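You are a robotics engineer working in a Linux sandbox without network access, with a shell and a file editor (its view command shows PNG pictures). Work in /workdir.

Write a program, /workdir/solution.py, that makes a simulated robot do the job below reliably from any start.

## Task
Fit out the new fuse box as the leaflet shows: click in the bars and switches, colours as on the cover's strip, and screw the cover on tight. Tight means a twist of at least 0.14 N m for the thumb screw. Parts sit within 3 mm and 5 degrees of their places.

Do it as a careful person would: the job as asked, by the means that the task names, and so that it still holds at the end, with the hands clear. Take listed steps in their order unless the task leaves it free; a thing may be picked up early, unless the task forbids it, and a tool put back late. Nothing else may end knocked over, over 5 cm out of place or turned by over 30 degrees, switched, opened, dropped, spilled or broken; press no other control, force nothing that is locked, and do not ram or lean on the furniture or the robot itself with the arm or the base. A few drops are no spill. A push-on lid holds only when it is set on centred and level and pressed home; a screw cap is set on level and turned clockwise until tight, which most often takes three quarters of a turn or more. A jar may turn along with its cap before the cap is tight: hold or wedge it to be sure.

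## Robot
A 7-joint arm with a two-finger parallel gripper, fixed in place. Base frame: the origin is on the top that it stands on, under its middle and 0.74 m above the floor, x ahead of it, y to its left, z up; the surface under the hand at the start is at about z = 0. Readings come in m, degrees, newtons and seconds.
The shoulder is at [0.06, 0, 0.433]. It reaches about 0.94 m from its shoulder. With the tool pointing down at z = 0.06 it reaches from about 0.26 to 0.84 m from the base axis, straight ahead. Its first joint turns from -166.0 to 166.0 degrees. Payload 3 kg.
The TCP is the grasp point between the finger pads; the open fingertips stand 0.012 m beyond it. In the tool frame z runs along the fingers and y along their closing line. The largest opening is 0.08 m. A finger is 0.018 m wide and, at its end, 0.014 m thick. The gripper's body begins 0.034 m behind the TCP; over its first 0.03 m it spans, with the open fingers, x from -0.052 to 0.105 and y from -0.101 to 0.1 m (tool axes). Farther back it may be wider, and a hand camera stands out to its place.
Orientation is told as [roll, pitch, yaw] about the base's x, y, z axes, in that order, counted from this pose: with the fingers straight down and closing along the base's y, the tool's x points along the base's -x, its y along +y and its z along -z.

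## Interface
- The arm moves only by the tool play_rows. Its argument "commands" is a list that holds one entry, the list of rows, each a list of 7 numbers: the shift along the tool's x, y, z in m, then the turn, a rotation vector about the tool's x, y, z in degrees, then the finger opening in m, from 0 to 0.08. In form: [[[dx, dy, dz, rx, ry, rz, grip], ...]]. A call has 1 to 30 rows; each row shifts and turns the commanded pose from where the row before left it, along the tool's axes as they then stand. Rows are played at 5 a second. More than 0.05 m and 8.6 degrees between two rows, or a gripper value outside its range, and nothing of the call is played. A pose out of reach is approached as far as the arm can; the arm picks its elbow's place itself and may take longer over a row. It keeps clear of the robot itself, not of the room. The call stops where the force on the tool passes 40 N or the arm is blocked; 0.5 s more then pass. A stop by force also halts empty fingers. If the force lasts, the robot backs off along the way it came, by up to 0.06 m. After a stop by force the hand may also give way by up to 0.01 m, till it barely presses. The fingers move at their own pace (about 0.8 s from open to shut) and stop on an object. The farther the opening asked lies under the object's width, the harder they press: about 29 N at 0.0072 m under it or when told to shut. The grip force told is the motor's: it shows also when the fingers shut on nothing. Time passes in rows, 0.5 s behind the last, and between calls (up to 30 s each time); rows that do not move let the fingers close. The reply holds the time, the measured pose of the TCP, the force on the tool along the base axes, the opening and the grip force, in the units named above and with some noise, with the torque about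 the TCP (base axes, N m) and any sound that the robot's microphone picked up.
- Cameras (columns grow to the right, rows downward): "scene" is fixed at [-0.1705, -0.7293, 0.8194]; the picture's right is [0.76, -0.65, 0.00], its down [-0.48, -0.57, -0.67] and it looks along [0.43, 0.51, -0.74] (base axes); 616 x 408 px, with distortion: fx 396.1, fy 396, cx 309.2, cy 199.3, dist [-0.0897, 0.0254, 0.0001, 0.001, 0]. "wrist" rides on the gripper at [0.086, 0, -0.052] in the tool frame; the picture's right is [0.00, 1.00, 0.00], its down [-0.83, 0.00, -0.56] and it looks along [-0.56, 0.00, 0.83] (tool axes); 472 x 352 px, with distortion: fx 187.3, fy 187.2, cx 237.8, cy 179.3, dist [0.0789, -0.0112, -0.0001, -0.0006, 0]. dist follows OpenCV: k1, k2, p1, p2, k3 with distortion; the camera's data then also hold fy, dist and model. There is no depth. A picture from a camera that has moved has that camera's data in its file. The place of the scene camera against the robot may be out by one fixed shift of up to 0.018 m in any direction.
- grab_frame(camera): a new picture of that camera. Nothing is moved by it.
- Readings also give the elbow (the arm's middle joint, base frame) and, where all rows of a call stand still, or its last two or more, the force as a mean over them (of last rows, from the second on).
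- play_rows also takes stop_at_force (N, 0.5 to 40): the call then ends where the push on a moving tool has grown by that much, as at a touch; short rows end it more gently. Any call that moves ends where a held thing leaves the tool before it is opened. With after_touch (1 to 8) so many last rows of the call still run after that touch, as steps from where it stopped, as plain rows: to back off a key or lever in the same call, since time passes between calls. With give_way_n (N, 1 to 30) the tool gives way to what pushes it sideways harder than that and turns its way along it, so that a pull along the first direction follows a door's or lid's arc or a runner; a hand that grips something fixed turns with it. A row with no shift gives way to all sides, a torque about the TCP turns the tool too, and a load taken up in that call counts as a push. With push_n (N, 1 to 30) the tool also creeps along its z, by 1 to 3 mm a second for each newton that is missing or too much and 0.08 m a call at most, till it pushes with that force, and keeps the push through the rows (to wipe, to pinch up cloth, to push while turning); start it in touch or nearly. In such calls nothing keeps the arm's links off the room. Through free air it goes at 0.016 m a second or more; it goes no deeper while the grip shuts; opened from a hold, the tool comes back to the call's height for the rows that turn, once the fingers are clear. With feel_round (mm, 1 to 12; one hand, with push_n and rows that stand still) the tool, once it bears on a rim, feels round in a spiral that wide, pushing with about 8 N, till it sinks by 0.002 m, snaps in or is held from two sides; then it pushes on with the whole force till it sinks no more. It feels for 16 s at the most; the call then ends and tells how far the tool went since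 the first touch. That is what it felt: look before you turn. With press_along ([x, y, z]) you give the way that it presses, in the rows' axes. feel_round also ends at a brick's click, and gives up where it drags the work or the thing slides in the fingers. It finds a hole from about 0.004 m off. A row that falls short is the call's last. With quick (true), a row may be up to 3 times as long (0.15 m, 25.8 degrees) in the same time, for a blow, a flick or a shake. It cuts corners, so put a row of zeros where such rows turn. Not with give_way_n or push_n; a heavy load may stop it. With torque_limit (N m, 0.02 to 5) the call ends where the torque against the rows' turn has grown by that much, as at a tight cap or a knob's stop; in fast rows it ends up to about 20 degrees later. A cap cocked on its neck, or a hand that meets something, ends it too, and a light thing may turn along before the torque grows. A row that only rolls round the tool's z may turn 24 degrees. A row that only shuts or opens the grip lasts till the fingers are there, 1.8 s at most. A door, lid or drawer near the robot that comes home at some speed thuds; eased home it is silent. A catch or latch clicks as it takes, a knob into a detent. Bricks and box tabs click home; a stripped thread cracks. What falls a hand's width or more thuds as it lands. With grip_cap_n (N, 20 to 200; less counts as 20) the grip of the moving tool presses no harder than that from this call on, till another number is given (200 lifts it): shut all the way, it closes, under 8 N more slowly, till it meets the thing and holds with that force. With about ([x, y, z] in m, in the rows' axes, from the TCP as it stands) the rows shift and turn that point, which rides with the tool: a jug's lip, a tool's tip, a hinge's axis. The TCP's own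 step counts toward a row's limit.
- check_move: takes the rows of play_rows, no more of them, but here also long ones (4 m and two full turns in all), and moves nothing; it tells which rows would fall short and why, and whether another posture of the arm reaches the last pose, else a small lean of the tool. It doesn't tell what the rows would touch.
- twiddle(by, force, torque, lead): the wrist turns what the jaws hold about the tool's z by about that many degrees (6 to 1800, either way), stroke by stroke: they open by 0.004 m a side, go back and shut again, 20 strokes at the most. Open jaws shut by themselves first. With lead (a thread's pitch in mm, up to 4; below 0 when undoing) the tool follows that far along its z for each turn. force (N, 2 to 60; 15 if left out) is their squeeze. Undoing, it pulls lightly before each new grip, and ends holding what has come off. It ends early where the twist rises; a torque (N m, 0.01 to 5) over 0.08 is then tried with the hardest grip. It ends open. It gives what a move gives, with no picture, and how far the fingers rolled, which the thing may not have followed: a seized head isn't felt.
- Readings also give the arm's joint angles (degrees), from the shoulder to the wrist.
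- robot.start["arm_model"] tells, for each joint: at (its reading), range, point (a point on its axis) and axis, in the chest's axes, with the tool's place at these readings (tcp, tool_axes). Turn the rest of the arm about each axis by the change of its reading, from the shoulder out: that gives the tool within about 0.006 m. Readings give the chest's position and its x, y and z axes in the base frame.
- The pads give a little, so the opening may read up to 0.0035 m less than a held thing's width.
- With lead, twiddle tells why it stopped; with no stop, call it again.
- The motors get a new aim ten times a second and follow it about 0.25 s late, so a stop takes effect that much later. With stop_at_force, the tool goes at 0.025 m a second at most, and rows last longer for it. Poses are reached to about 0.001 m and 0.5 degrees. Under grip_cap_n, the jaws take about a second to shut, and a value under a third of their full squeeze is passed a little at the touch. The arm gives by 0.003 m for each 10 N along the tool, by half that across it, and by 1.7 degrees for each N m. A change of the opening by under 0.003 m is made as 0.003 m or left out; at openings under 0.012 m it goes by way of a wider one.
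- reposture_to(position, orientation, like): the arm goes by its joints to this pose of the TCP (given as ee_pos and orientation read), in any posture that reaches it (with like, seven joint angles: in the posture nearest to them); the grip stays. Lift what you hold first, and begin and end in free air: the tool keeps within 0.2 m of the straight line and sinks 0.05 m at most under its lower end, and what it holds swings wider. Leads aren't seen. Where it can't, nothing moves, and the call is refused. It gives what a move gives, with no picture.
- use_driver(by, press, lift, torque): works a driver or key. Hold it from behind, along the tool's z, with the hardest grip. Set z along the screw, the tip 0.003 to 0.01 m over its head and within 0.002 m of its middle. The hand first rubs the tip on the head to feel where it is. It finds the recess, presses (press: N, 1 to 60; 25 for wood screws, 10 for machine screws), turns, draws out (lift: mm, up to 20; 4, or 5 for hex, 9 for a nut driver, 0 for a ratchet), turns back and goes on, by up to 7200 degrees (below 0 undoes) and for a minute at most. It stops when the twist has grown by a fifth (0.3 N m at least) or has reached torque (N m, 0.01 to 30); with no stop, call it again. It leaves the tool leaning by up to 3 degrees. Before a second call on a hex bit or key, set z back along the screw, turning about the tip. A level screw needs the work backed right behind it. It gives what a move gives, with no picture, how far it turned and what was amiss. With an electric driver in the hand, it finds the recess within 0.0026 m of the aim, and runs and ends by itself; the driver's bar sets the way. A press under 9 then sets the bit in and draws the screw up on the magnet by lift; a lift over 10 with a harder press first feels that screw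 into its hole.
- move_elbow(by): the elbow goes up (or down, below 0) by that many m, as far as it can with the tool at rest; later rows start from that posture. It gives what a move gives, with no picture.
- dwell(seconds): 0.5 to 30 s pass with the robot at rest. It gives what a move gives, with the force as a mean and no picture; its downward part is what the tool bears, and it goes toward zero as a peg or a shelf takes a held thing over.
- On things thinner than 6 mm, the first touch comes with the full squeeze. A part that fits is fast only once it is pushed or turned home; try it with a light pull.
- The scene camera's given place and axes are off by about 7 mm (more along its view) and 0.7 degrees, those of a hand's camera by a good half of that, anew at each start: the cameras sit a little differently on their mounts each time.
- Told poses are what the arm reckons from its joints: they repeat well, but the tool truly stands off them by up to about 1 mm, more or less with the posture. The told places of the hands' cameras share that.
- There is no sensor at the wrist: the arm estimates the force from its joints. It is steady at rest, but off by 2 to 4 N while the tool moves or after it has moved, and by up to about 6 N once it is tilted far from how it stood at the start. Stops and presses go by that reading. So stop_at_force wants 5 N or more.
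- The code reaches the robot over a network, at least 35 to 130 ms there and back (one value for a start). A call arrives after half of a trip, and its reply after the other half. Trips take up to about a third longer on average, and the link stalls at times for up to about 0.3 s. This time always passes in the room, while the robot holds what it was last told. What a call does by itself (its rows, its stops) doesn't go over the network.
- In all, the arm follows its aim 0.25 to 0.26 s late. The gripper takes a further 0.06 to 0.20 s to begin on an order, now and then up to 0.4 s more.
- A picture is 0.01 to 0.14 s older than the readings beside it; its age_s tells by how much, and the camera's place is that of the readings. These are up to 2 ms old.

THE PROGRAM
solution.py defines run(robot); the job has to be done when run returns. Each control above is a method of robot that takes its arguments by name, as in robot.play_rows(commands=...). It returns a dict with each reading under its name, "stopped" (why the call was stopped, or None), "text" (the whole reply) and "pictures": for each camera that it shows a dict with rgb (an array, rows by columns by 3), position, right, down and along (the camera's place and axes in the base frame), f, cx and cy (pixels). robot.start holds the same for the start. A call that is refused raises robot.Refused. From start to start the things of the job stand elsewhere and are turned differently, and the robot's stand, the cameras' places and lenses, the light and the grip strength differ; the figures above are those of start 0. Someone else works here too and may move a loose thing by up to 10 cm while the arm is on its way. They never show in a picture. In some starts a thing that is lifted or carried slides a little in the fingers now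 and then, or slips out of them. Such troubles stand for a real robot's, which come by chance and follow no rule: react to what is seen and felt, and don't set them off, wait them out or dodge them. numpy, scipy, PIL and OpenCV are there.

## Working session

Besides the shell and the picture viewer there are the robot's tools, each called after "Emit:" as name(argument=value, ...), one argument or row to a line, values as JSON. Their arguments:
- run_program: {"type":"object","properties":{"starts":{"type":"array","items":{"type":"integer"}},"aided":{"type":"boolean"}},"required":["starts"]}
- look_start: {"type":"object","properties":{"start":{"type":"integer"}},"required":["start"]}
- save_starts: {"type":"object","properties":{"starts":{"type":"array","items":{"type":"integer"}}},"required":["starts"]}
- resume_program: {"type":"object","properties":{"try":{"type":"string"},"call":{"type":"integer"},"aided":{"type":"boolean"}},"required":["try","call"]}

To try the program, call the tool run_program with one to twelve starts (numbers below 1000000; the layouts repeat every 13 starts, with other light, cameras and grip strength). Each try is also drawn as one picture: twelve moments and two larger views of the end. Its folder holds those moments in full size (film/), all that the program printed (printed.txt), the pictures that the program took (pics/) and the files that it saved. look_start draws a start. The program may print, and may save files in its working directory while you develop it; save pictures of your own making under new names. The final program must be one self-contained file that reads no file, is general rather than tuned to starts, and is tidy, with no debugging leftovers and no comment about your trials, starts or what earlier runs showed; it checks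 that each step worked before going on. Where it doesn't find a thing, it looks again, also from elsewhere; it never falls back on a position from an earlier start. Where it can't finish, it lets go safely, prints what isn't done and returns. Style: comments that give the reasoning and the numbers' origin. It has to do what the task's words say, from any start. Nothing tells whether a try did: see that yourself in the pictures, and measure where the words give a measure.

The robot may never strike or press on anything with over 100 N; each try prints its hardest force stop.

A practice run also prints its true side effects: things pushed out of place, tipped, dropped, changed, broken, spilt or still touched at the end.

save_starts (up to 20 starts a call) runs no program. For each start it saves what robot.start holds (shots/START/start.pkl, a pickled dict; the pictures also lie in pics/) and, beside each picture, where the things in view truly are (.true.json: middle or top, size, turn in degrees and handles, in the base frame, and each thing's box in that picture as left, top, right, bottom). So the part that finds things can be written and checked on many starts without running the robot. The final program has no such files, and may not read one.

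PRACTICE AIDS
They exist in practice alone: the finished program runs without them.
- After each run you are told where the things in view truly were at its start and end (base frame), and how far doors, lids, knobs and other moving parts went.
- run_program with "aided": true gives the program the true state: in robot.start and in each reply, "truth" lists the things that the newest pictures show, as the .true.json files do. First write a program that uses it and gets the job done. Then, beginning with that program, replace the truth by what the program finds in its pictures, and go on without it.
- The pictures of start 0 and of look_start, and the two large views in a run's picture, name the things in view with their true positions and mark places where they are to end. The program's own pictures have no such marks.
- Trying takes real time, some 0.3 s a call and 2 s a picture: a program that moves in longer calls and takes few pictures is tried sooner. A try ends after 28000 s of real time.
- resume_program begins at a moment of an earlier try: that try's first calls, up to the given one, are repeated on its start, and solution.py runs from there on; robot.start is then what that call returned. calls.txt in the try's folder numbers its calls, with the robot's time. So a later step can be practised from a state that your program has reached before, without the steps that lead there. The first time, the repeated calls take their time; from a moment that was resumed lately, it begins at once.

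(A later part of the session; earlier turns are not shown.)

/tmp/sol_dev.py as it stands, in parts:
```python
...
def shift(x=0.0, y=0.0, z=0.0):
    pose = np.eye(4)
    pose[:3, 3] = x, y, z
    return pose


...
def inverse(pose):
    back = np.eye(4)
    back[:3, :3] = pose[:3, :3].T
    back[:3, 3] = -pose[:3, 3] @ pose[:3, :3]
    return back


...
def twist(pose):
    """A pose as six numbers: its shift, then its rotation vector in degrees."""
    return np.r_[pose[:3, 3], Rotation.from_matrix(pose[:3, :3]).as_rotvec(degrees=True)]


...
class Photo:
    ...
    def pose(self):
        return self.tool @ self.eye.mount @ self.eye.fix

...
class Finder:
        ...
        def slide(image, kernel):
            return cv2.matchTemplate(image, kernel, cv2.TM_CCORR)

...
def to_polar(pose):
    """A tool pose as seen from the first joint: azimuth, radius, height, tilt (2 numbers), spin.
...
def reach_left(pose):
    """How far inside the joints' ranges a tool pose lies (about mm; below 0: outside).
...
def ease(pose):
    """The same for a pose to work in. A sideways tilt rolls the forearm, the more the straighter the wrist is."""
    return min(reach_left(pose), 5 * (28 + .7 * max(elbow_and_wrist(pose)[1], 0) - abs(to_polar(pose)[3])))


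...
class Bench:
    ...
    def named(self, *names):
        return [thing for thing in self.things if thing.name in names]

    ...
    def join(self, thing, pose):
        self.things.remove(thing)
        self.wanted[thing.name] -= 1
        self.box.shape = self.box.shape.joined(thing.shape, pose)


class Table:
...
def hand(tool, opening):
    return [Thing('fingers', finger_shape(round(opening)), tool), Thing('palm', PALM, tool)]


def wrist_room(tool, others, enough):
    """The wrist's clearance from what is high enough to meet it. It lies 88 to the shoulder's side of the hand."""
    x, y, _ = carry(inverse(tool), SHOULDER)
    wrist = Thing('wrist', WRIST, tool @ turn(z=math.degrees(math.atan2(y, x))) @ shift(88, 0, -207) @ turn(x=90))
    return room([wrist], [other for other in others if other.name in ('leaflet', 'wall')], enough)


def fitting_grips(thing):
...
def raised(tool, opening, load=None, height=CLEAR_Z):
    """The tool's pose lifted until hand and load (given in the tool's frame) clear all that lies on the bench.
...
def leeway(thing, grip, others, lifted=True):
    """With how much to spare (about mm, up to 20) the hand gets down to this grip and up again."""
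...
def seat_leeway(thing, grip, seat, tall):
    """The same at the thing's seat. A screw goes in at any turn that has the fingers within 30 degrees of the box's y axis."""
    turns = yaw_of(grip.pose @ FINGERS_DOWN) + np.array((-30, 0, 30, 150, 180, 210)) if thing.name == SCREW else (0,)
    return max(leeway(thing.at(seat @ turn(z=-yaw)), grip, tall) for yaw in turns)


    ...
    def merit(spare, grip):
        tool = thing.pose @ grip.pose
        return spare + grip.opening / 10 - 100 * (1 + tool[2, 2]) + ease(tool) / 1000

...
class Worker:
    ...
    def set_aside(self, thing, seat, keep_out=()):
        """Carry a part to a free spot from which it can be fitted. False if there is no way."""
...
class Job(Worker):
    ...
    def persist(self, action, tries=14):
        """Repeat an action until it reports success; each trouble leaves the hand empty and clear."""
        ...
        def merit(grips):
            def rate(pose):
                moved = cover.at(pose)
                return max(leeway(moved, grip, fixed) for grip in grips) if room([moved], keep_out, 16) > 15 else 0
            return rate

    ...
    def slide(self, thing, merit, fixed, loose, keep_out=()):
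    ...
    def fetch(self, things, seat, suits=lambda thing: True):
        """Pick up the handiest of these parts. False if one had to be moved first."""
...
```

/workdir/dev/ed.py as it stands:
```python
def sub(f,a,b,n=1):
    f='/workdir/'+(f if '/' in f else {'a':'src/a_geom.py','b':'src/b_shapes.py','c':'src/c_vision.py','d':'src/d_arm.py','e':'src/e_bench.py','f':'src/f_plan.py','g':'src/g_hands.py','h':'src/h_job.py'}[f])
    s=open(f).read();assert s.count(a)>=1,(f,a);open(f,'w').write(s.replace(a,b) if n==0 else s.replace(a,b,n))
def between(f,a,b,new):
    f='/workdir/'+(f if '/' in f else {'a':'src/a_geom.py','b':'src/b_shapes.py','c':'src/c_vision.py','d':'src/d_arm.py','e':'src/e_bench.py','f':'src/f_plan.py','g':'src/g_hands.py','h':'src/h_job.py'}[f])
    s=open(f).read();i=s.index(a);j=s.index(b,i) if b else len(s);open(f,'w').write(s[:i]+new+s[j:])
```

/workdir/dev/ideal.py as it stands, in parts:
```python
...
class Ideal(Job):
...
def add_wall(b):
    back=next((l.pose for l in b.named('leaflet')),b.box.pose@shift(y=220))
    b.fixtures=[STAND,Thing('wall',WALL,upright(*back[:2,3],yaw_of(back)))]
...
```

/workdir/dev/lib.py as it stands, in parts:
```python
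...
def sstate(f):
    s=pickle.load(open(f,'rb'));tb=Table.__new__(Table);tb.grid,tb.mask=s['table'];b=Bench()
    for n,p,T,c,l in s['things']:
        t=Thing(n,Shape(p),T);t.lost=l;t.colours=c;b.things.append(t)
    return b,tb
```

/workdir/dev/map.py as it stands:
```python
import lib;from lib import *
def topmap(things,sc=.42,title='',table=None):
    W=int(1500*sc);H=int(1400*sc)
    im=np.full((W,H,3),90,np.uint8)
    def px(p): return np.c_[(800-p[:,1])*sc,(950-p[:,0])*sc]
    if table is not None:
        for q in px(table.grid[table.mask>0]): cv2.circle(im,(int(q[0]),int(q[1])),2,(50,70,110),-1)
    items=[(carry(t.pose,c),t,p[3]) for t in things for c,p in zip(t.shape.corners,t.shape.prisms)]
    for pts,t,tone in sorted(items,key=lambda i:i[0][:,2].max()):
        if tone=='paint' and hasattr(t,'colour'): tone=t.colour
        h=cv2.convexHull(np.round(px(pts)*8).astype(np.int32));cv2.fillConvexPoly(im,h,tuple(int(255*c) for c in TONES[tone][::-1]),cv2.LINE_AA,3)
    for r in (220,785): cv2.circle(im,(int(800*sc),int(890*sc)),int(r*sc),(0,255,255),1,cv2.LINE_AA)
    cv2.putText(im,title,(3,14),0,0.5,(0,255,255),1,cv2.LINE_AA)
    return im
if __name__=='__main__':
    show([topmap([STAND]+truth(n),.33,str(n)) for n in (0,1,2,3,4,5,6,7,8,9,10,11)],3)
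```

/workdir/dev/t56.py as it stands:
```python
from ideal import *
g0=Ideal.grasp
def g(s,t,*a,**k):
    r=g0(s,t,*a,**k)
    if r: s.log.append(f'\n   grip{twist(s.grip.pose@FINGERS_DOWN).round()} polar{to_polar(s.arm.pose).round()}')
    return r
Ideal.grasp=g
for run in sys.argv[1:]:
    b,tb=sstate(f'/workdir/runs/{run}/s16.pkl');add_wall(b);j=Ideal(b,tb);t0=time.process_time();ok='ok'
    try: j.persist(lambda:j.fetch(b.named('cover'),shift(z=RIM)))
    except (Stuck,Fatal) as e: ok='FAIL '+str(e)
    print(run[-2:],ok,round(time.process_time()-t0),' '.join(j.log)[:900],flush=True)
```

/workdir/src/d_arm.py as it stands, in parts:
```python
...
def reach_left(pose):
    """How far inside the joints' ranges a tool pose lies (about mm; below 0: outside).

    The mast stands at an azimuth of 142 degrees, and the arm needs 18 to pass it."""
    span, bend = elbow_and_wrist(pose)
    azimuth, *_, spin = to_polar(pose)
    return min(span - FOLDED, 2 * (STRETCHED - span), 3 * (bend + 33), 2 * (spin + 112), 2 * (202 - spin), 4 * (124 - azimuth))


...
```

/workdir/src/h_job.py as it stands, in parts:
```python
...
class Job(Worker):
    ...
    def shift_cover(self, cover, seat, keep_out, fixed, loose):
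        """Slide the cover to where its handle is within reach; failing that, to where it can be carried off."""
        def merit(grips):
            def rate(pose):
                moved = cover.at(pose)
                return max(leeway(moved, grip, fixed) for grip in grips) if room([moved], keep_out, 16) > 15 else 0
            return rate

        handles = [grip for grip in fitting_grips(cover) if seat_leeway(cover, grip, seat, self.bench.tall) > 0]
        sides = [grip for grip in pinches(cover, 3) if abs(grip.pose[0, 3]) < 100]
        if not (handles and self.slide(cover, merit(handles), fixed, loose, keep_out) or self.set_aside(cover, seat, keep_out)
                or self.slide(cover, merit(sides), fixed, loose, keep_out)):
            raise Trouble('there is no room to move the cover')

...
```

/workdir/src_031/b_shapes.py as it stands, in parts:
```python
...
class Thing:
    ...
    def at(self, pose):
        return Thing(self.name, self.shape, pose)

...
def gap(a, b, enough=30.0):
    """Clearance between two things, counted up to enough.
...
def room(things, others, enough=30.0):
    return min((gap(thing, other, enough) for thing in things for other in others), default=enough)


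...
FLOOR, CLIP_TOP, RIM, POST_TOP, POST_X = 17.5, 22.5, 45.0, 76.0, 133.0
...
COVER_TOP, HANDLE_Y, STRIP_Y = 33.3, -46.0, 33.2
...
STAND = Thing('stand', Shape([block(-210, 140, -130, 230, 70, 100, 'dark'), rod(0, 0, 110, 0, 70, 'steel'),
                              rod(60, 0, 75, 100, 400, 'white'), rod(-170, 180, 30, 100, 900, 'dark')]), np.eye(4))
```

```bash
cd /workdir/dev; cat > t57.py <<'E'
import sys,signal,cProfile,pstats
from ideal import *
class TO(BaseException): pass
def h(*a): raise TO()
g0=Ideal.grasp
def g(s,t,*a,**k):
    r=g0(s,t,*a,**k)
    print('  grasp',t.name,r,to_polar(s.arm.pose).round(),round(time.process_time()),flush=True)
    return r
Ideal.grasp=g
signal.signal(signal.SIGALRM,h);signal.alarm(int(sys.argv[1]))
b,tb=sstate(f'/workdir/runs/{sys.argv[2]}/s16.pkl');add_wall(b);j=Ideal(b,tb)
print(twist(b.named('cover')[0].pose).round(),twist(b.box.pose).round())
p=cProfile.Profile();p.enable()
try: j.persist(lambda:j.fetch(b.named('cover'),shift(z=RIM)));print('ok')
except (TO,Stuck,Fatal) as e: print(repr(e))
p.disable();print(j.log);pstats.Stats(p).sort_stats('cumtime').print_stats(16)
E
export OMP_NUM_THREADS=1; (timeout 200 python t57.py 120 031_start50 > /tmp/a.txt 2>&1 &) ; timeout 200 python t57.py 120 031_start51 > /tmp/b.txt 2>&1; sleep 3; cut -c1-170 /tmp/a.txt | head -50; cut -c1-170 /tmp/b.txt | head -50
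```

```text
[-19. 280.  -0.  -0.  -0.  -8.] [339. 251.   0.  -0.  -0.   5.]
  grasp cover False [  0. 360. 250.   0.  -0.   0.] 1
  grasp cover False [  0. 360. 250.   0.  -0.   0.] 117
TO()
[]
         39825800 function calls (39369508 primitive calls) in 119.929 seconds

   Ordered by: cumulative time
   List reduced from 290 to 16 due to restriction <16>

   ncalls  tottime  percall  cumtime  percall filename:lineno(function)
        1    0.000    0.000  119.929  119.929 /tmp/sol_dev.py:1800(persist)
        2    0.000    0.000  119.923   59.961 /workdir/dev/t57.py:15(<lambda>)
        2    0.000    0.000  119.923   59.961 /tmp/sol_dev.py:1891(fetch)
        2    0.000    0.000  119.746   59.873 /tmp/sol_dev.py:1832(make_way)
        2    0.000    0.000  119.746   59.873 /tmp/sol_dev.py:1851(shift_cover)
        3    0.000    0.000   96.305   32.102 /tmp/sol_dev.py:1865(slide)
        3    0.033    0.011   96.304   32.101 /tmp/sol_dev.py:1388(slides)
82682/21973    0.069    0.000   90.183    0.004 {built-in method builtins.all}
      101    0.000    0.000   88.810    0.879 /tmp/sol_dev.py:1412(<genexpr>)
       51    0.000    0.000   88.809    1.741 {built-in method builtins.next}
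       51    0.182    0.004   88.809    1.741 /tmp/sol_dev.py:1375(drag_grips)
   286741    4.357    0.000   83.816    0.000 /tmp/sol_dev.py:188(gap)
820637/590907    0.452    0.000   78.465    0.000 {built-in method builtins.min}
    93683    0.077    0.000   73.465    0.001 /tmp/sol_dev.py:211(room)
   366159    0.236    0.000   73.235    0.000 /tmp/sol_dev.py:212(<genexpr>)
    15367    1.326    0.000   59.125    0.004 /tmp/sol_dev.py:1168(backed_off)


[-30. 273.   0.  -0.   0.  -5.] [344. 248.   1.   0.   0.   4.]
  grasp cover False [  0. 360. 250.   0.  -0.   0.] 1
  grasp cover False [  0. 360. 250.   0.  -0.   0.] 82
TO()
[]
         37950973 function calls (37514091 primitive calls) in 119.925 seconds

   Ordered by: cumulative time
   List reduced from 290 to 16 due to restriction <16>

   ncalls  tottime  percall  cumtime  percall filename:lineno(function)
        1    0.000    0.000  119.925  119.925 /tmp/sol_dev.py:1800(persist)
        2    0.000    0.000  119.918   59.959 /workdir/dev/t57.py:15(<lambda>)
        2    0.000    0.000  119.918   59.959 /tmp/sol_dev.py:1891(fetch)
        2    0.000    0.000  119.745   59.873 /tmp/sol_dev.py:1832(make_way)
        2    0.001    0.000  119.745   59.873 /tmp/sol_dev.py:1851(shift_cover)
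   271678    4.602    0.000   86.365    0.000 /tmp/sol_dev.py:188(gap)
819333/565770    0.479    0.000   81.696    0.000 {built-in method builtins.min}
        4    0.000    0.000   77.591   19.398 /tmp/sol_dev.py:1865(slide)
        4    0.033    0.008   77.591   19.398 /tmp/sol_dev.py:1388(slides)
    95320    0.077    0.000   76.118    0.001 /tmp/sol_dev.py:211(room)
   353732    0.232    0.000   75.879    0.000 /tmp/sol_dev.py:212(<genexpr>)
90154/43629    0.075    0.000   71.628    0.002 {built-in method builtins.all}
       77    0.000    0.000   69.154    0.898 /tmp/sol_dev.py:1412(<genexpr>)
       39    0.000    0.000   69.153    1.773 {built-in method builtins.next}
       39    0.149    0.004   69.153    1.773 /tmp/sol_dev.py:1375(drag_grips)
    13958    1.488    0.000   66.624    0.005 /tmp/sol_dev.py:1168(backed_off)
```

```bash
cd /workdir/dev; cat t52.py | head -30; grep -n "STAND\b" ../src/b_shapes.py | head; grep -n -B3 -A12 "^STAND" ../src/b_shapes.py; ls ../runs/031_start50 | head -40; ls ../runs/031_start50/film | head -20
```

```text
from ideal import *
ims=[]
for r,k in (('031_start51',16),('031_start50',16)):
    b,tb=sstate(f'/workdir/runs/{r}/s{k:02d}.pkl');add_wall(b)
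    im=topmap(b.things+b.fixtures[:1],.6,r,tb);ims.append(im)
    print([ (t.name,twist(t.pose).round()) for t in b.things])
show(ims,2)
242:STAND = Thing('stand', Shape([block(-210, 140, -130, 230, 70, 100, 'dark'), rod(0, 0, 110, 0, 70, 'steel'),
239-              for side in (-1, 1)], 100)
240-
241-# The plate that the arm stands on overhangs the table; behind it stands a mast.
242:STAND = Thing('stand', Shape([block(-210, 140, -130, 230, 70, 100, 'dark'), rod(0, 0, 110, 0, 70, 'steel'),
243-                              rod(60, 0, 75, 100, 400, 'white'), rod(-170, 180, 30, 100, 900, 'dark')]), np.eye(4))
244-
245-
calls.txt
film
film.png
log.txt
p0003.pkl
p0005.pkl
p0007.pkl
p0009.pkl
p0011.pkl
p0013.pkl
p0015.pkl
p0017.pkl
p0019.pkl
p0026.pkl
p0031.pkl
p0036.pkl
p0042.pkl
p0047.pkl
p0052.pkl
p0057.pkl
p0062.pkl
p0067.pkl
p0073.pkl
p0079.pkl
p0085.pkl
p0091.pkl
p0097.pkl
p0103.pkl
p0109.pkl
p0114.pkl
p0120.pkl
p0125.pkl
p0131.pkl
p0138.pkl
p0143.pkl
p0151.pkl
p0159.pkl
p0162.pkl
p0178.pkl
p0186.pkl
00_0s.png
01_62s.png
02_128s.png
03_182s.png
04_257s.png
05_358s.png
06_493s.png
07_677s.png
08_938s.png
09_1100s.png
10_1305s.png
11_1469s.png
```

```bash
cd /workdir/dev; export OMP_NUM_THREADS=1; timeout 100 python t52.py | cut -c1-400; ./lg 031_start50 200 | grep -n -i "cover\|drag" | head -20; ./lg 031_start51 200 | grep -n -i "cover\|drag" | head -30
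```

```text
[('box', array([344., 248.,   1.,   0.,   0.,   4.])), ('cover', array([-30., 273.,   0.,  -0.,   0.,  -5.])), ('leaflet', array([221., 498.,   0.,  60.,  -1.,  -1.])), ('screw rack', array([503., 428.,  -0.,   0.,  -0., 157.])), ('thumb screw', array([526., 418.,   8.,   0.,  -0., 157.])), ('thumb screw', array([479., 438.,   8.,   0.,  -0., 156.]))]
[('box', array([339., 251.,   0.,  -0.,  -0.,   5.])), ('cover', array([-19., 280.,  -0.,  -0.,  -0.,  -8.])), ('leaflet', array([345., 527.,   0.,  60.,  -3.,  -5.])), ('screw rack', array([560., 450.,  -0.,   0.,   0.,   1.])), ('thumb screw', array([538., 450.,   8.,   0.,  -0.,   2.])), ('thumb screw', array([585., 450.,   8.,   0.,   0.,   2.]))]
7: 62 complete [box,cover,screw rack] [,,]
28: 131 cover@[-19.1 280.1 0 0 0 -7.6] 
47: 132 read_cover
353: 542 fit_cover
354: 542 grasp cover@[-19.1 280.2 0 0 0 -7.6] 
356: 542 make_way cover@[-19.1 280.2 0 0 0 -7.6] [338.7 250.7 45.3 0 0 5.1]
357: 542 shift_cover cover@[-19.1 280.2 0 0 0 -7.6] [338.7 250.7 45.3 0 0 5.1] [] [stand@[0 0 0 0 0 0.],wall@[344.8 527.4 0 0 0 -5 ],box@[338.7 250.6 0.3 0 0 5.1]] []
358: 542 drag cover@[-19.1 280.2 0 0 0 -7.6] [-100.4 154.6 0 ]
359: 542 grasp cover@[-19.1 280.2 0 0 0 -7.6] 
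367: 558 find_again cover@[-119.9 433.3 -0.6 -0.2 0.1 -7.7]
368: 563 found cover@[-119.1 434.4 0 0 0 -7.3]
369: 564 fit_cover
370: 564 grasp cover@[-119.1 434.4 0 0 0 -7.3] 
374: 570 make_way cover@[-119.1 434.4 0 0 0 -7.3] [338.7 250.7 45.3 0 0 5.1]
375: 570 shift_cover cover@[-119.1 434.4 0 0 0 -7.3] [338.7 250.7 45.3 0 0 5.1] [] [stand@[0 0 0 0 0 0.],wall@[344.8 527.4 0 0 0 -5 ],box@[338.7 250.6 0.3 0 0 5.1]] []
376: 570 drag cover@[-119.1 434.4 0 0 0 -7.3] [2.5 19.8 0 ]
377: 570 grasp cover@[-119.1 434.4 0 0 0 -7.3] 
382: 583 find_again cover@[-115.8 455 -0.5 0 0 -7.3]
383: 588 found cover@[-116.4 453.9 0 0 0 -7.2]
384: 589 fit_cover
9: 64 complete [box,cover,screw rack] [,,]
12: 74 cover@[-30.9 272.8 0 0 0.1 -5.4] 
31: 75 read_cover
338: 492 fit_cover
339: 492 grasp cover@[-30.4 272.6 0 0 0.1 -5.3] 
341: 492 make_way cover@[-30.4 272.6 0 0 0.1 -5.3] [344.1 247.9 45.5 0 0.1 3.7]
342: 492 shift_cover cover@[-30.4 272.6 0 0 0.1 -5.3] [344.1 247.9 45.5 0 0.1 3.7] [] [stand@[0 0 0 0 0 0.],wall@[220.6 498.2 0 0 0 -1.5],box@[344 248 0.5 0 0.1 3.7]] []
343: 492 drag cover@[-30.4 272.6 0 0 0.1 -5.3] [-159.3 14.9 0 ]
344: 492 grasp cover@[-30.4 272.6 0 0 0.1 -5.3] 
353: 509 find_again cover@[-159.2 285.5 -1.5 0.4 0.6 -5.3]
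357: 516 found cover@[-159.7 285.3 0 0 0 -5.4]
358: 516 drag cover@[-159.7 285.3 0 0 0 -5.4] [-16.9 141.6 0 ]
359: 516 grasp cover@[-159.7 285.3 0 0 0 -5.4] 
364: 521 fit_cover
365: 521 grasp cover@[-159.7 285.3 0 0 0 -5.4] 
367: 521 make_way cover@[-159.7 285.3 0 0 0 -5.4] [344.1 247.9 45.5 0 0.1 3.7]
368: 521 shift_cover cover@[-159.7 285.3 0 0 0 -5.4] [344.1 247.9 45.5 0 0.1 3.7] [] [stand@[0 0 0 0 0 0.],wall@[220.6 498.2 0 0 0 -1.5],box@[344 248 0.5 0 0.1 3.7]] []
369: 521 drag cover@[-159.7 285.3 0 0 0 -5.4] [-39.8 3.8 0 ]
370: 521 grasp cover@[-159.7 285.3 0 0 0 -5.4] 
372: 521 TROUBLE no grip on the cover is within reach
373: 522 fit_cover
374: 522 grasp cover@[-159.7 285.3 0 0 0 -5.4] 
376: 522 make_way cover@[-159.7 285.3 0 0 0 -5.4] [344.1 247.9 45.5 0 0.1 3.7]
377: 522 shift_cover cover@[-159.7 285.3 0 0 0 -5.4] [344.1 247.9 45.5 0 0.1 3.7] [] [stand@[0 0 0 0 0 0.],wall@[220.6 498.2 0 0 0 -1.5],box@[344 248 0.5 0 0.1 3.7]] []
378: 522 drag cover@[-159.7 285.3 0 0 0 -5.4] [-39.8 3.8 0 ]
379: 522 grasp cover@[-159.7 285.3 0 0 0 -5.4] 
381: 522 TROUBLE no grip on the cover is within reach
382: 523 fit_cover
383: 523 grasp cover@[-159.7 285.3 0 0 0 -5.4] 
385: 523 make_way cover@[-159.7 285.3 0 0 0 -5.4] [344.1 247.9 45.5 0 0.1 3.7]
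```

View /workdir/v/a.png

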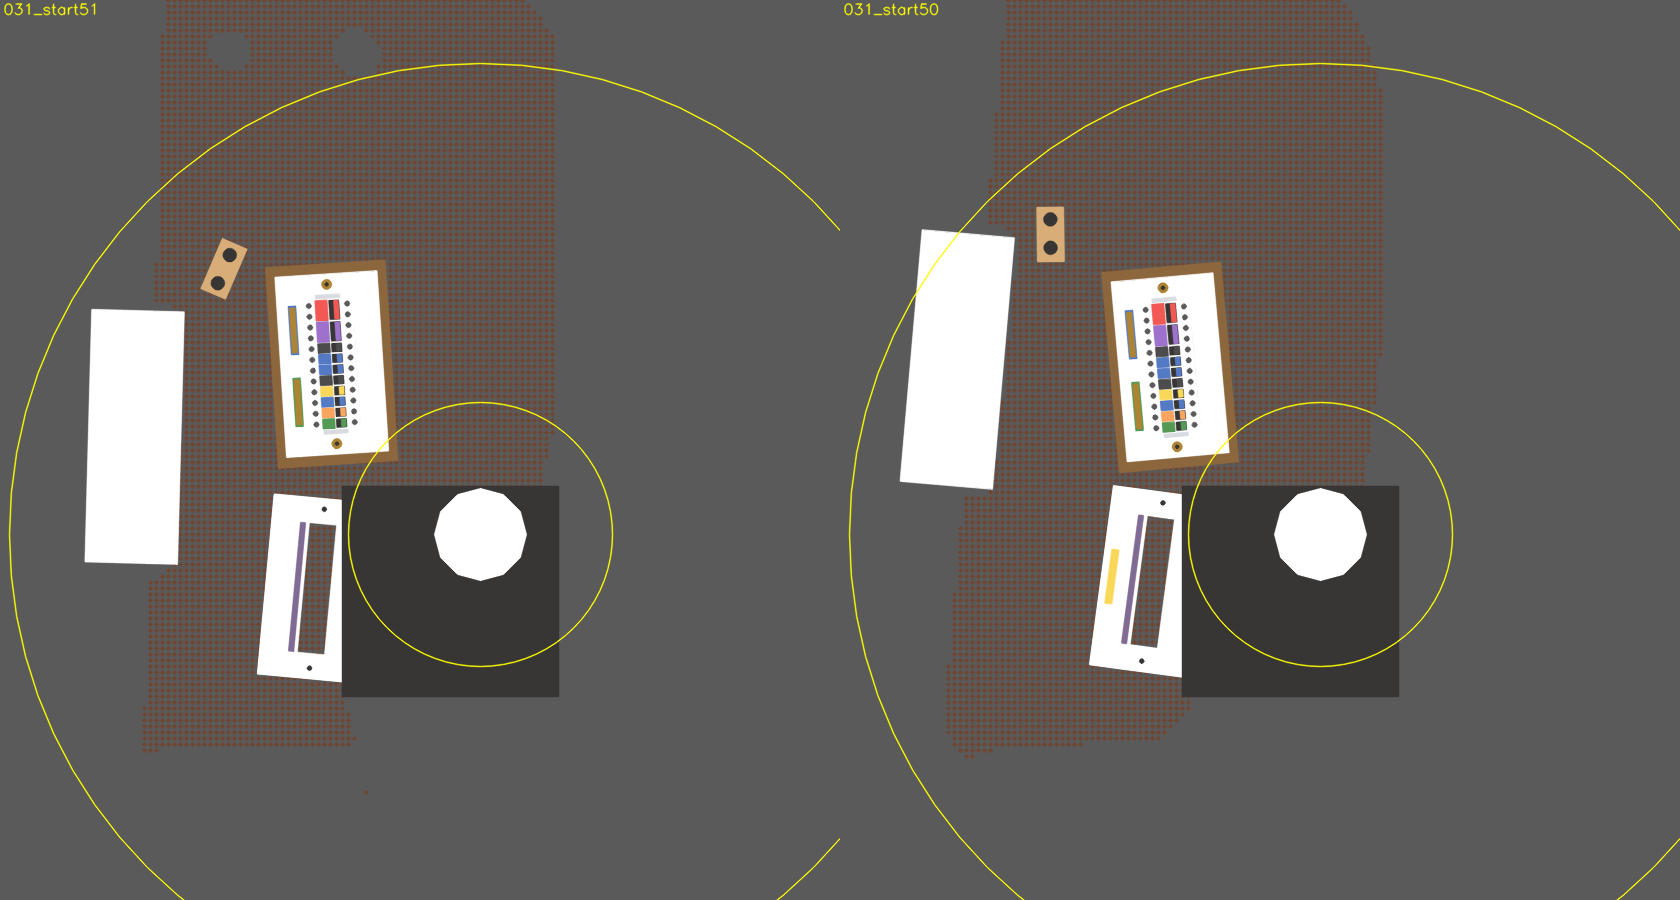

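```bash
cd /workdir/dev; cat > t58.py <<'E'
from ideal import *
for run in ('031_start50','031_start51'):
    b,tb=sstate(f'/workdir/runs/{run}/s16.pkl');add_wall(b);c=b.named('cover')[0];seat=b.box.pose@shift(z=RIM)
    fixed=b.but(c)
    print(run,HANDLE_Y)
    for g in fitting_grips(c)[::2]:
        print('grip',twist(g.pose@FINGERS_DOWN).round(),'seat',round(seat_leeway(c,g,seat,b.tall),1))
        for dx in (0,-40,-80,-120):
            row=[]
            for dy in (0,40,80,120,160):
                m=c.at(shift(dx,dy,0)@c.pose);tool=m.pose@g.pose;top=raised(tool,g.opening,m.at(inverse(g.pose)));f,p=hand(tool,g.opening)
                row.append(f'{leeway(m,g,fixed):.0f}(e{ease(tool):.0f} r{reach_left(top):.0f} p{room([p],fixed,12):.0f} s{gap(p,STAND,45):.0f} w{wrist_room(tool,fixed,10):.0f})')
            print('  ',dx,' '.join(row))
E
export OMP_NUM_THREADS=1; timeout 100 python t58.py; grep -n "HANDLE_Y" ../src/b_shapes.py; grep -n -A14 "def cover_shape" ../src/b_shapes.py
```

```text
031_start50 -46.0
grip [  0. -46.  47.   0.  -0.   0.] seat 20
   0 -33(e-11 r-11 p-13 s-13 w10) -17(e-6 r-6 p-13 s-13 w10) -4(e-1 r-1 p-13 s-13 w10) -7(e2 r2 p12 s18 w10) 4(e4 r4 p12 s45 w10)
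   -40 -82(e-27 r-27 p-13 s-13 w10) -61(e-20 r-20 p-13 s-13 w10) -44(e-15 r-15 p-13 s-13 w10) -30(e-10 r-10 p12 s18 w10) -19(e-6 r-6 p12 s45 w10)
   -80 -124(e-41 r-41 p-13 s-13 w10) -100(e-33 r-33 p-13 s-13 w10) -80(e-27 r-27 p-13 s-13 w10) -63(e-21 r-21 p12 s18 w10) -50(e-17 r-17 p12 s45 w10)
   -120 -115(e-38 r-38 p-28 s-28 w10) -134(e-45 r-45 p-32 s-32 w10) -112(e-37 r-37 p-13 s-13 w10) -94(e-31 r-31 p12 s18 w10) -78(e-26 r-26 p12 s45 w10)
grip [  0. -46.  47.   0.  -0. 180.] seat 20
   0 -58(e21 r14 p-13 s-13 w10) -58(e41 r10 p-13 s-13 w10) -57(e59 r34 p-13 s-13 w10) -7(e75 r72 p12 s18 w10) 20(e87 r87 p12 s45 w10)
   -40 -58(e24 r12 p-13 s-13 w10) -58(e38 r11 p-13 s-13 w10) -57(e49 r47 p-13 s-13 w10) -7(e58 r58 p12 s18 w10) 20(e66 r66 p12 s45 w10)
   -80 -14(e-5 r-5 p-13 s-13 w10) -58(e12 r12 p-13 s-13 w10) -57(e25 r25 p-13 s-13 w10) -7(e36 r36 p12 s18 w10) 20(e45 r45 p12 s45 w10)
   -120 -86(e-29 r-29 p-28 s-28 w10) -33(e-11 r-11 p-32 s-32 w10) -57(e4 r4 p-13 s-13 w10) -7(e16 r16 p12 s18 w10) 20(e26 r26 p12 s45 w10)
031_start51 -46.0
grip [  0. -46.  47.   0.  -0.   0.] seat 20
   0 -36(e-12 r-12 p-13 s-13 w10) -17(e-6 r-6 p-13 s-13 w10) -3(e-1 r-1 p-13 s-13 w10) -13(e3 r3 p12 s12 w10) 6(e6 r6 p12 s45 w10)
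   -40 -84(e-28 r-28 p-13 s-13 w10) -61(e-20 r-20 p-13 s-13 w10) -42(e-14 r-14 p-13 s-13 w10) -27(e-9 r-9 p12 s12 w10) -15(e-5 r-5 p12 s45 w10)
   -80 -126(e-42 r-42 p-19 s-19 w10) -99(e-33 r-33 p-15 s-15 w10) -78(e-26 r-26 p-13 s-13 w10) -60(e-20 r-20 p12 s12 w10) -46(e-15 r-15 p12 s45 w10)
   -120 -115(e-38 r-38 p-38 s-38 w10) -133(e-44 r-44 p-27 s-27 w10) -110(e-37 r-37 p-13 s-13 w10) -91(e-30 r-30 p12 s12 w10) -74(e-25 r-25 p12 s45 w10)
grip [  0. -46.  47.   0.  -0. 180.] seat 20
   0 -58(e18 r9 p-13 s-13 w10) -58(e38 r13 p-13 s-13 w10) -58(e56 r29 p-13 s-13 w10) -13(e73 r67 p12 s12 w10) 20(e81 r81 p12 s45 w10)
   -40 -58(e13 r10 p-13 s-13 w10) -58(e29 r8 p-13 s-13 w10) -58(e41 r41 p-13 s-13 w10) -13(e51 r51 p12 s12 w10) 20(e59 r59 p12 s45 w10)
   -80 -43(e-14 r-14 p-19 s-19 w10) -58(e3 r3 p-15 s-15 w10) -58(e17 r17 p-13 s-13 w10) -13(e29 r29 p12 s12 w10) 20(e39 r39 p12 s45 w10)
   -120 -113(e-38 r-38 p-38 s-38 w10) -58(e-19 r-19 p-27 s-27 w10) -12(e-4 r-4 p-13 s-13 w10) -13(e9 r9 p12 s12 w10) 20(e20 r20 p12 s45 w10)
191:COVER_TOP, HANDLE_Y, STRIP_Y = 33.3, -46.0, 33.2
196:    parts = [block(-50, 50, HANDLE_Y - 5, HANDLE_Y + 5, COVER_TOP, 49, 'white'),
194:def cover_shape():
195-    under = COVER_TOP - 2
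196-    parts = [block(-50, 50, HANDLE_Y - 5, HANDLE_Y + 5, COVER_TOP, 49, 'white'),
197-             label(-107.3, 107.3, STRIP_Y - 3.9, STRIP_Y + 3.9, COVER_TOP, 'paint'),
198-             label(-45, 45, 62.5, 73.7, COVER_TOP, 'yellow')]
199-    for side in (-1, 1):
200-        parts += [block(-150, 150, side * 23.4, side * 85, under, COVER_TOP, 'white'),
201-                  block(side * 109, side * 150, -23.4, 23.4, under, COVER_TOP, 'white'),
202-                  block(-150, 150, side * 82.5, side * 85, 0, under, 'white'),
203-                  block(side * 147.5, side * 150, -82.5, 82.5, 0, under, 'white'),
204-                  rod(side * POST_X, 0, 3.3, COVER_TOP - .1, COVER_TOP + .1, 'dark', 8)]
205-    return Shape(parts)
206-
207-
208-def rack_shape():
```

```bash
cd /workdir/dev; ./lh 031_start51 343 366 220; grep -n "drag\|put_down\|set_aside" ../runs/027_start38/log.txt | cut -c1-150 | head; ls ../runs/031_start51/film; ls ../runs | grep -i "start\(12\|25\|38\|51\)$"
```

```text
 343 hold True 0.78 [-2 0 58 0 -0 -0]
 344 > {'saf': 9} [313 246 98] F [0, 0, -0] w 44 
 346 > {'saf': 9} [315 245 96] F [0, 0, -0] w 44 
 348 > {'push_n': 18} [315 246 89] F [-3, -1, 16] w 44 HEARD snap 
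 349 clicked [-26 0 30 0 0 0]
 351 === step 12 clock 582 cpu 149
 352 fit_switch [yellow,1,-45.00]
 359 > {'saf': 9} [642 340 59 ] F [-1, 1, 1] w 60 
 360 shut 44.6
 360 grip [-2 0 59 0 -0 -0] w 44 q [25, 55, 5, 91, -8, 33, 38]
 360 bring [-45 0 30 0 0 0 ] -2 23
 365 hold True 0.82 [-2 0 59 0 -0 -0]
00_0s.png
01_63s.png
02_114s.png
03_160s.png
04_232s.png
05_294s.png
06_407s.png
07_505s.png
08_705s.png
09_983s.png
10_1106s.png
11_1230s.png
015_start12
017_start12
018_start12
019_start12
020_start12
021_start25
022_start25
027_start38
031_start51
032_start51
033_start51
```

```bash
cd /workdir/dev; ./lh 031_start51 1 2000 230 | grep -n -A32 "=== step 16" | cut -c1-230 | head -60; ./lg 027_start38 170 | grep -A22 "fit_cover" | head -50; grep -n "drag\|put_down" ../runs/02[12]_start25/log.txt | grep cover | cut -c1-200 | head
```

```text
218: 491 === step 16 clock 828 cpu 196
219- 492 fit_cover
220- 492 NO REACH
221- 492 make_way cover@[-30 272 0 0 0 -5] [344 247 45 0 0 3]
222- 492 shift_cover cover@[-30 272 0 0 0 -5] [344 247 45 0 0 3] [] [stand@[0 0 0 0 0 0.],wall@[220 498 0 0 0 -1],box@[344 248 0 0 0 3]] []
223- 496 untwist [50, 50, 63, 137, -48, 49, -110] -> [75, 27, 43, 140, -13, 36, -135]
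224- 497 untwist [75, 27, 43, 140, -13, 36, -135] -> [105, 20, 16, 140, 11, 36, -152]
225- 498 untwist [105, 20, 16, 140, 11, 36, -152] -> [111, 19, 11, 140, 14, 37, -154]
226- 503 > {'saf': 9} [-158 296 31] F [-0, 0, 0] w 54 
227- 504 shut 41.0
228- 504 grip [-129 10 30 -16 -15 -89 ] w 41 q [109, 37, 12, 142, 15, 17, -159]
229- 506 > {'saf': 30} [-287 307 30] F [0, 0, 0] w 41 STOP the force on the tool passed its limit at 40 N (the readings are from after the stop); the 
230- 509 find_again cover@[-159 285 -1 0 0 -5]
231- 510 REFUSED reposture_to it found no way there; nothing moved
232- 512 untwist [28, 50, 97, 146, -60, 62, 42] -> [31, 66, 97, 145, -70, 75, 47]
233- 515 untwist [27, 66, 99, 148, -69, 74, 48] -> [28, 67, 99, 148, -70, 75, 48]
234- 518 untwist [31, 66, 97, 145, -70, 75, 47] -> [30, 63, 97, 145, -68, 72, 47]
235- 519 SHORT [-287 308 290 121 -133 0 ] [-249 320 290 -139 113 -0] [45, 91, 99, 139, -83, 97, 83] clock: 882 ee_pos: [-0.2499, 0.3209, 0.2907]  width: 0.0552 grasp_force: 0 joint angles: [45, 91, 99.7
236- 520 REFUSED reposture_to it found no way there; nothing moved
237- 520 TROUBLE the arm was stopped on its way
238- 521 fit_cover
239- 521 NO REACH
240- 521 make_way cover@[-159 285 0 0 0 -5] [344 247 45 0 0 3]
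241- 521 shift_cover cover@[-159 285 0 0 0 -5] [344 247 45 0 0 3] [] [stand@[0 0 0 0 0 0.],wall@[220 498 0 0 0 -1],box@[344 248 0 0 0 3]] []
242- 521 NO REACH
243- 521 TROUBLE no grip on the cover is within reach
244- 522 fit_cover
245- 522 NO REACH
246- 522 make_way cover@[-159 285 0 0 0 -5] [344 247 45 0 0 3]
247- 522 shift_cover cover@[-159 285 0 0 0 -5] [344 247 45 0 0 3] [] [stand@[0 0 0 0 0 0.],wall@[220 498 0 0 0 -1],box@[344 248 0 0 0 3]] []
248- 522 NO REACH
249- 522 TROUBLE no grip on the cover is within reach
250- 523 fit_cover
../runs/022_start25/log.txt:395: 452     drag cover@[-29.4 273.2  -0.   -0.   -0.   -5.4] [-159.3   15.1    0. ]
```

View /workdir/runs/031_start51/film/11_1230s.png

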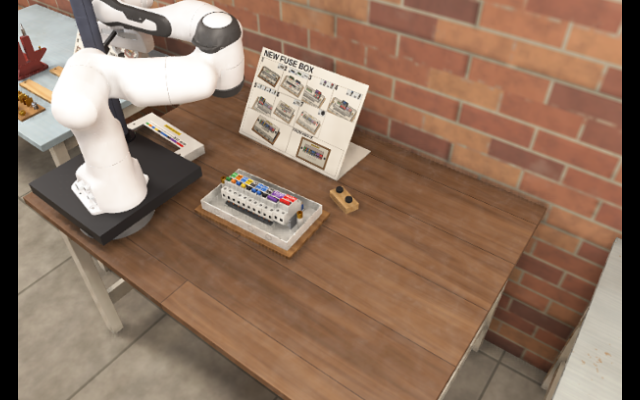

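```bash
cd /workdir/dev; for r in 022_start25 020_start12 019_start12 021_start25; do echo $r; grep -n "drag cover\|put_down\|TROUBLE\|fit_cover\|fit_screw\|grasp cover\|set_aside cover\|found cover" ../runs/$r/log.txt | tail -16 | cut -c1-170; done
```

```text
022_start25
118: 155     put_down busbar@[336.  396.    0.    0.    0.    4.3]
310: 363     put_down breaker@[668.7 359.8   0.    0.    0.    3.8]
322: 380    TROUBLE the breaker is not as it seemed
389: 452  fit_cover
391: 452   grasp cover@[-29.4 273.2  -0.   -0.   -0.   -5.4]   
395: 452     drag cover@[-29.4 273.2  -0.   -0.   -0.   -5.4] [-159.3   15.1    0. ]
396: 452      grasp cover@[-29.4 273.2  -0.   -0.   -0.   -5.4]  
406: 474       TROUBLE the cover is nowhere to be seen
411: 488   TROUBLE the cover is nowhere to be seen
416: 502   TROUBLE the cover is nowhere to be seen
421: 516   TROUBLE the cover is nowhere to be seen
426: 530   TROUBLE the cover is nowhere to be seen
431: 544   TROUBLE the cover is nowhere to be seen
436: 558   TROUBLE the cover is nowhere to be seen
441: 572   TROUBLE the cover is nowhere to be seen
020_start12
019_start12
76: 447      TROUBLE no grip on the cover is within reach
77: 448  fit_cover
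79: 448   grasp cover@[-30.  273.3  -0.   -0.   -0.   -5.4]   
83: 448     drag cover@[-30.  273.3  -0.   -0.   -0.   -5.4] [-159.3   15.2    0. ]
84: 448      grasp cover@[-30.  273.3  -0.   -0.   -0.   -5.4]  
88: 450      TROUBLE no grip on the cover is within reach
89: 451  fit_cover
91: 451   grasp cover@[-30.  273.3  -0.   -0.   -0.   -5.4]   
95: 451     drag cover@[-30.  273.3  -0.   -0.   -0.   -5.4] [-159.3   15.2    0. ]
96: 451      grasp cover@[-30.  273.3  -0.   -0.   -0.   -5.4]  
100: 453      TROUBLE no grip on the cover is within reach
101: 454  fit_cover
103: 454   grasp cover@[-30.  273.3  -0.   -0.   -0.   -5.4]   
107: 454     drag cover@[-30.  273.3  -0.   -0.   -0.   -5.4] [-159.3   15.2    0. ]
108: 454      grasp cover@[-30.  273.3  -0.   -0.   -0.   -5.4]  
112: 456      TROUBLE no grip on the cover is within reach
021_start25
69:  73     put_down neutral bar@[ 33.2 425.7   0.    0.    0.   63.7]
126: 129     put_down busbar@[336.3 396.1   0.    0.    0.    4. ]
286: 282    TROUBLE the breaker is not as it seemed
292: 286    TROUBLE the breaker is not as it seemed
328: 317   TROUBLE the yellow switch does not click in
329: 318  put_down breaker@[390.6  94.6   0.1  -0.1  -0.    3.6]
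363: 351     put_down breaker@[698.7 330.    0.    0.    0.    3.8]
376: 364    TROUBLE the breaker is not as it seemed
405: 388    TROUBLE there is no way to move the breaker to a free spot
411: 389    TROUBLE there is no way to move the breaker to a free spot
417: 390    TROUBLE there is no way to move the breaker to a free spot
423: 391    TROUBLE there is no way to move the breaker to a free spot
429: 392    TROUBLE there is no way to move the breaker to a free spot
435: 393    TROUBLE there is no way to move the breaker to a free spot
441: 394    TROUBLE there is no way to move the breaker to a free spot
447: 395    TROUBLE there is no way to move the breaker to a free spot
```

```bash
cd /workdir/runs; for r in 031_start* 027_start* 025_start*; do n=${r##*start}; echo "$r L$((n%13)) $(grep -h "drag cover\|put_down cover\|set_aside cover" $r/log.txt | sed 's/  */ /g; s/cover@//; s/-0\./0./g' | cut -c1-90 | head -4 | tr '\n' '|')"; done | sort -t L -k2 -n | cut -c1-330; grep -l "put_down cover" */log.txt
```

```text
025_start26 L0  163 drag [202.9 331.2 0.1 0. 0. -80.4] [-16.7 98.6 0. ]| 253 drag [192.9 390. 0. 0. 0. -80.4] [-3.3 19.7 0. ]|
027_start39 L0  180 drag [203.5 331.9 0. 0.1 0. -80.4] [-23.4 138. 0. ]|
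031_start52 L0  107 drag [204.1 330.9 0. 0. 0. -80.6] [-22.9 138.1 0. ]|
025_start27 L1  134 drag [179.9 329.8 0. 0. 0. -68.8] [-43.4 111.9 0. ]|
027_start40 L1  114 drag [179.4 330.3 0. 0. 0. -68.7] [-54.9 85.9 0. ]| 123 drag [179.5 330. 0. 0. 0. -69. ] [-54.6 86.2 0. ]| 132 drag [199.2 398.7 0. 0. 0. -69. ] [-21.5 56. 0. ]|
031_start53 L1  101 drag [179.5 330.6 0.1 0. 0. -68.8] [-54.9 86. 0. ]| 195 drag [124.4 416.8 0. 0. 0. -68.9] [-44.5 4.3 0. ]|
025_start28 L2  525 drag [ 738.9 524.9 0. 0. 0. -114. ] [-182.7 81.3 0. ]| 539 drag [ 556.2 605.5 0. 0. 0. -114.1] [-16.2 -35.8 0. ]|
027_start41 L2 
031_start54 L2 
025_start29 L3  102 drag [235.6 234. 0.1 0. 0. -74.8] [ 7.1 126.3 0. ]| 114 drag [226.6 313.6 0. 0. 0. -74.8] [28.1 49.1 0. ]| 207 set_aside [254.9 362.8 0. 0. 0. -75. ] [350.1 98.8 45. 0. 0. -85.5] [box@[288.2 -71.6| 216 put_down [254.9 362.8 0. 0. 0. 4.5]|
027_start42 L3  112 set_aside [236.1 234.1 0.1 0. 0.1 -74.9] [397. 67.4 45.1 0. 0. -85.6] [box@[288.9 -91| 121 put_down [236.1 354.1 0. 0. 0. 4.4]|
031_start55 L3  85 set_aside [236.1 234.4 0. 0. 0. -74.8] [396.7 67.6 45. 0. 0. -85.4] [box@[289.1 -91.6 | 93 put_down [236.1 354.4 0. 0. 0. 4.6]|
025_start30 L4  53 drag [198.2 317.4 0. 0. 0. -71.8] [-37.4 114. 0. ]| 60 drag [198. 317.2 0. 0. 0. -71.9] [-37.2 114.1 0. ]| 69 drag [195.2 388.8 0. 0. 0. -72. ] [-18.6 57. 0. ]|
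027_start43 L4  60 drag [197.9 317.3 0.1 0. 0. -71.7] [-37.7 113.9 0. ]|
031_start56 L4  72 drag [198.2 317.8 0. 0. 0. -71.8] [-37.4 114. 0. ]|
025_start31 L5 
027_start44 L5  589 drag [ 241.3 251.6 0. 0. 0.1 -107.6] [37.2 51.1 0. ]|
031_start57 L5 
025_start32 L6  497 drag [219.2 189.9 0. 0.1 0. -83. ] [119.1 14.6 0. ]|
027_start45 L6 
031_start58 L6  538 drag [219.8 187.8 0.1 0. 0. -82.7] [119. 15.3 0. ]|
025_start33 L7  49 drag [188.5 344.8 0.1 0. 0. -75.8] [-145.8 86.9 0. ]| 162 drag [ 42.2 431.7 0. 0. 0. -75.7] [-19.4 -4.9 0. ]|
027_start46 L7  107 drag [188. 344.7 0. 0. 0. -75.7] [-126.5 91.6 0. ]|
031_start59 L7  61 drag [188.2 345.4 0. 0. 0. -75.7] [-126.5 91.6 0. ]|
025_start34 L8  81 drag [206.1 328.3 0.1 0. 0. -71.6] [-139.2 101.2 0. ]|
027_start47 L8  78 drag [206.1 328.6 0. 0. 0. -71.5] [-120.3 107.4 0. ]|
031_start60 L8  101 drag [206.3 328.3 0.1 0. 0. -71.6] [-120.2 107.5 0. ]| 115 drag [219.9 383.4 0. 0. 0. -71.6] [-139.1 38.1 0. ]|
025_start35 L9  58 drag [ 183.2 343.3 0. 0. 0. -100. ] [-150.6 67.2 0. ]| 67 drag [ 219.1 389.4 0. 0. 0. -100.1] [-196.9 35.1 0. ]|
027_start48 L9  111 drag [183.5 343.5 0.1 0. 0. -99.9] [-150.7 66.9 0. ]| 629 drag [ -24.5 354.7 0. 0. 0. -100.1] [10.5 59.1 0. ]|
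031_start61 L9  62 drag [183.1 343.4 0. 0. 0. -99.9] [-150.7 67. 0. ]| 76 drag [ 167. 403.8 0. 0. 0. -100.1] [-137.8 24.5 0. ]|
025_start36 L10  113 drag [180.3 336.5 0. 0. 0. -65.7] [-49.3 109.4 0. ]| 219 drag [131.3 446.7 0. 0. 0. -65.7] [-26.5 10. 0. ]| 232 drag [ 91.8 385.3 0. 0. 0. -66.2] [-24.2 54.9 0. ]|
027_start49 L10  108 drag [180.4 336.2 0. 0. 0. -65.8] [-85.7 93.1 0. ]|
025_start37 L11  581 drag [-19.4 281.2 0. 0. 0. -7.7] [-100.2 154.8 0. ]| 600 drag [-119.2 436.7 0. 0. 0. -7.6] [ 2.6 19.8 0. ]| 663 put_down [397.3 40.3 0. 0. 0. 4.6]| 716 put_down [399.5 40. 0. 0. 0. 5.1]|
031_start50 L11  542 drag [-19.1 280.2 0. 0. 0. -7.6] [-100.4 154.6 0. ]| 570 drag [-119.1 434.4 0. 0. 0. -7.3] [ 2.5 19.8 0. ]|
027_start38 L12 
031_start51 L12  492 drag [-30.4 272.6 0. 0. 0.1 -5.3] [-159.3 14.9 0. ]| 516 drag [-159.7 285.3 0. 0. 0. -5.4] [-16.9 141.6 0. ]| 521 drag [-159.7 285.3 0. 0. 0. -5.4] [-39.8 3.8 0. ]| 522 drag [-159.7 285.3 0. 0. 0. -5.4] [-39.8 3.8 0. ]|
022_start15/log.txt
024_start15/log.txt
025_start29/log.txt
025_start37/log.txt
027_start42/log.txt
031_start55/log.txt
```

```bash
cd /workdir/dev; cat > e_.py <<'E'
from ed import *
sub('d','''    The mast stands at an azimuth of 142 degrees, and the arm needs 18 to pass it."""''','''    The mast stands at an azimuth of 142 degrees, and the arm has to stay 12 short of it."""''')
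sub('d','4 * (124 - azimuth))','4 * (130 - azimuth))')
sub('h','''        if not (handles and self.slide(cover, merit(handles), fixed, loose, keep_out) or self.set_aside(cover, seat, keep_out)
                or self.slide(cover, merit(sides), fixed, loose, keep_out)):''','''        if not (handles and self.slide(cover, merit(handles), fixed, loose, keep_out) or self.set_aside(cover, seat, keep_out)
                or self.slide(cover, merit(sides), fixed, loose, keep_out) and self.set_aside(cover, seat, keep_out)):''')
sub('h','''"""Slide the cover to where its handle is within reach; failing that, to where it can be carried off."""''','''"""Slide the cover to where its handle is within reach, or carry it there, if need be after a short slide."""''')
E
python e_.py; export OMP_NUM_THREADS=1; (timeout 300 python t56.py 031_start50 > /tmp/a.txt 2>&1 &) ; timeout 300 python t56.py 031_start51 > /tmp/b.txt 2>&1; sleep 3; cut -c1-250 /tmp/a.txt | head -50; cut -c1-250 /tmp/b.txt | head -50
```

```text
50 ok 4 drag cover[-100.  155.] 
   grip[-129.   11.   32.  -12.  -12.  -89.] polar[124. 371.  32.  10.  11. 139.] 
   grip[  0. -46.  47.   0.   0. 180.] polar[115. 431.  47.  -0.   0.  57.]
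51 ok 36 drag cover[ 7. 80.] 
   grip[-130.   11.   32.  -16.  -16.  -89.] polar[126. 367.  32.  13.  15. 138.] 
   grip[  -0.   54.   28.   -0.   -0. -180.] polar[101. 414.  28.   0.  -0.  74.] cove>[-113.  412.    0.    0.    0.   94.] 
   grip[  0. -46.  47.  -0.  -0.   0.] polar[107. 434.  47.  -0.  -0. -13.]
```

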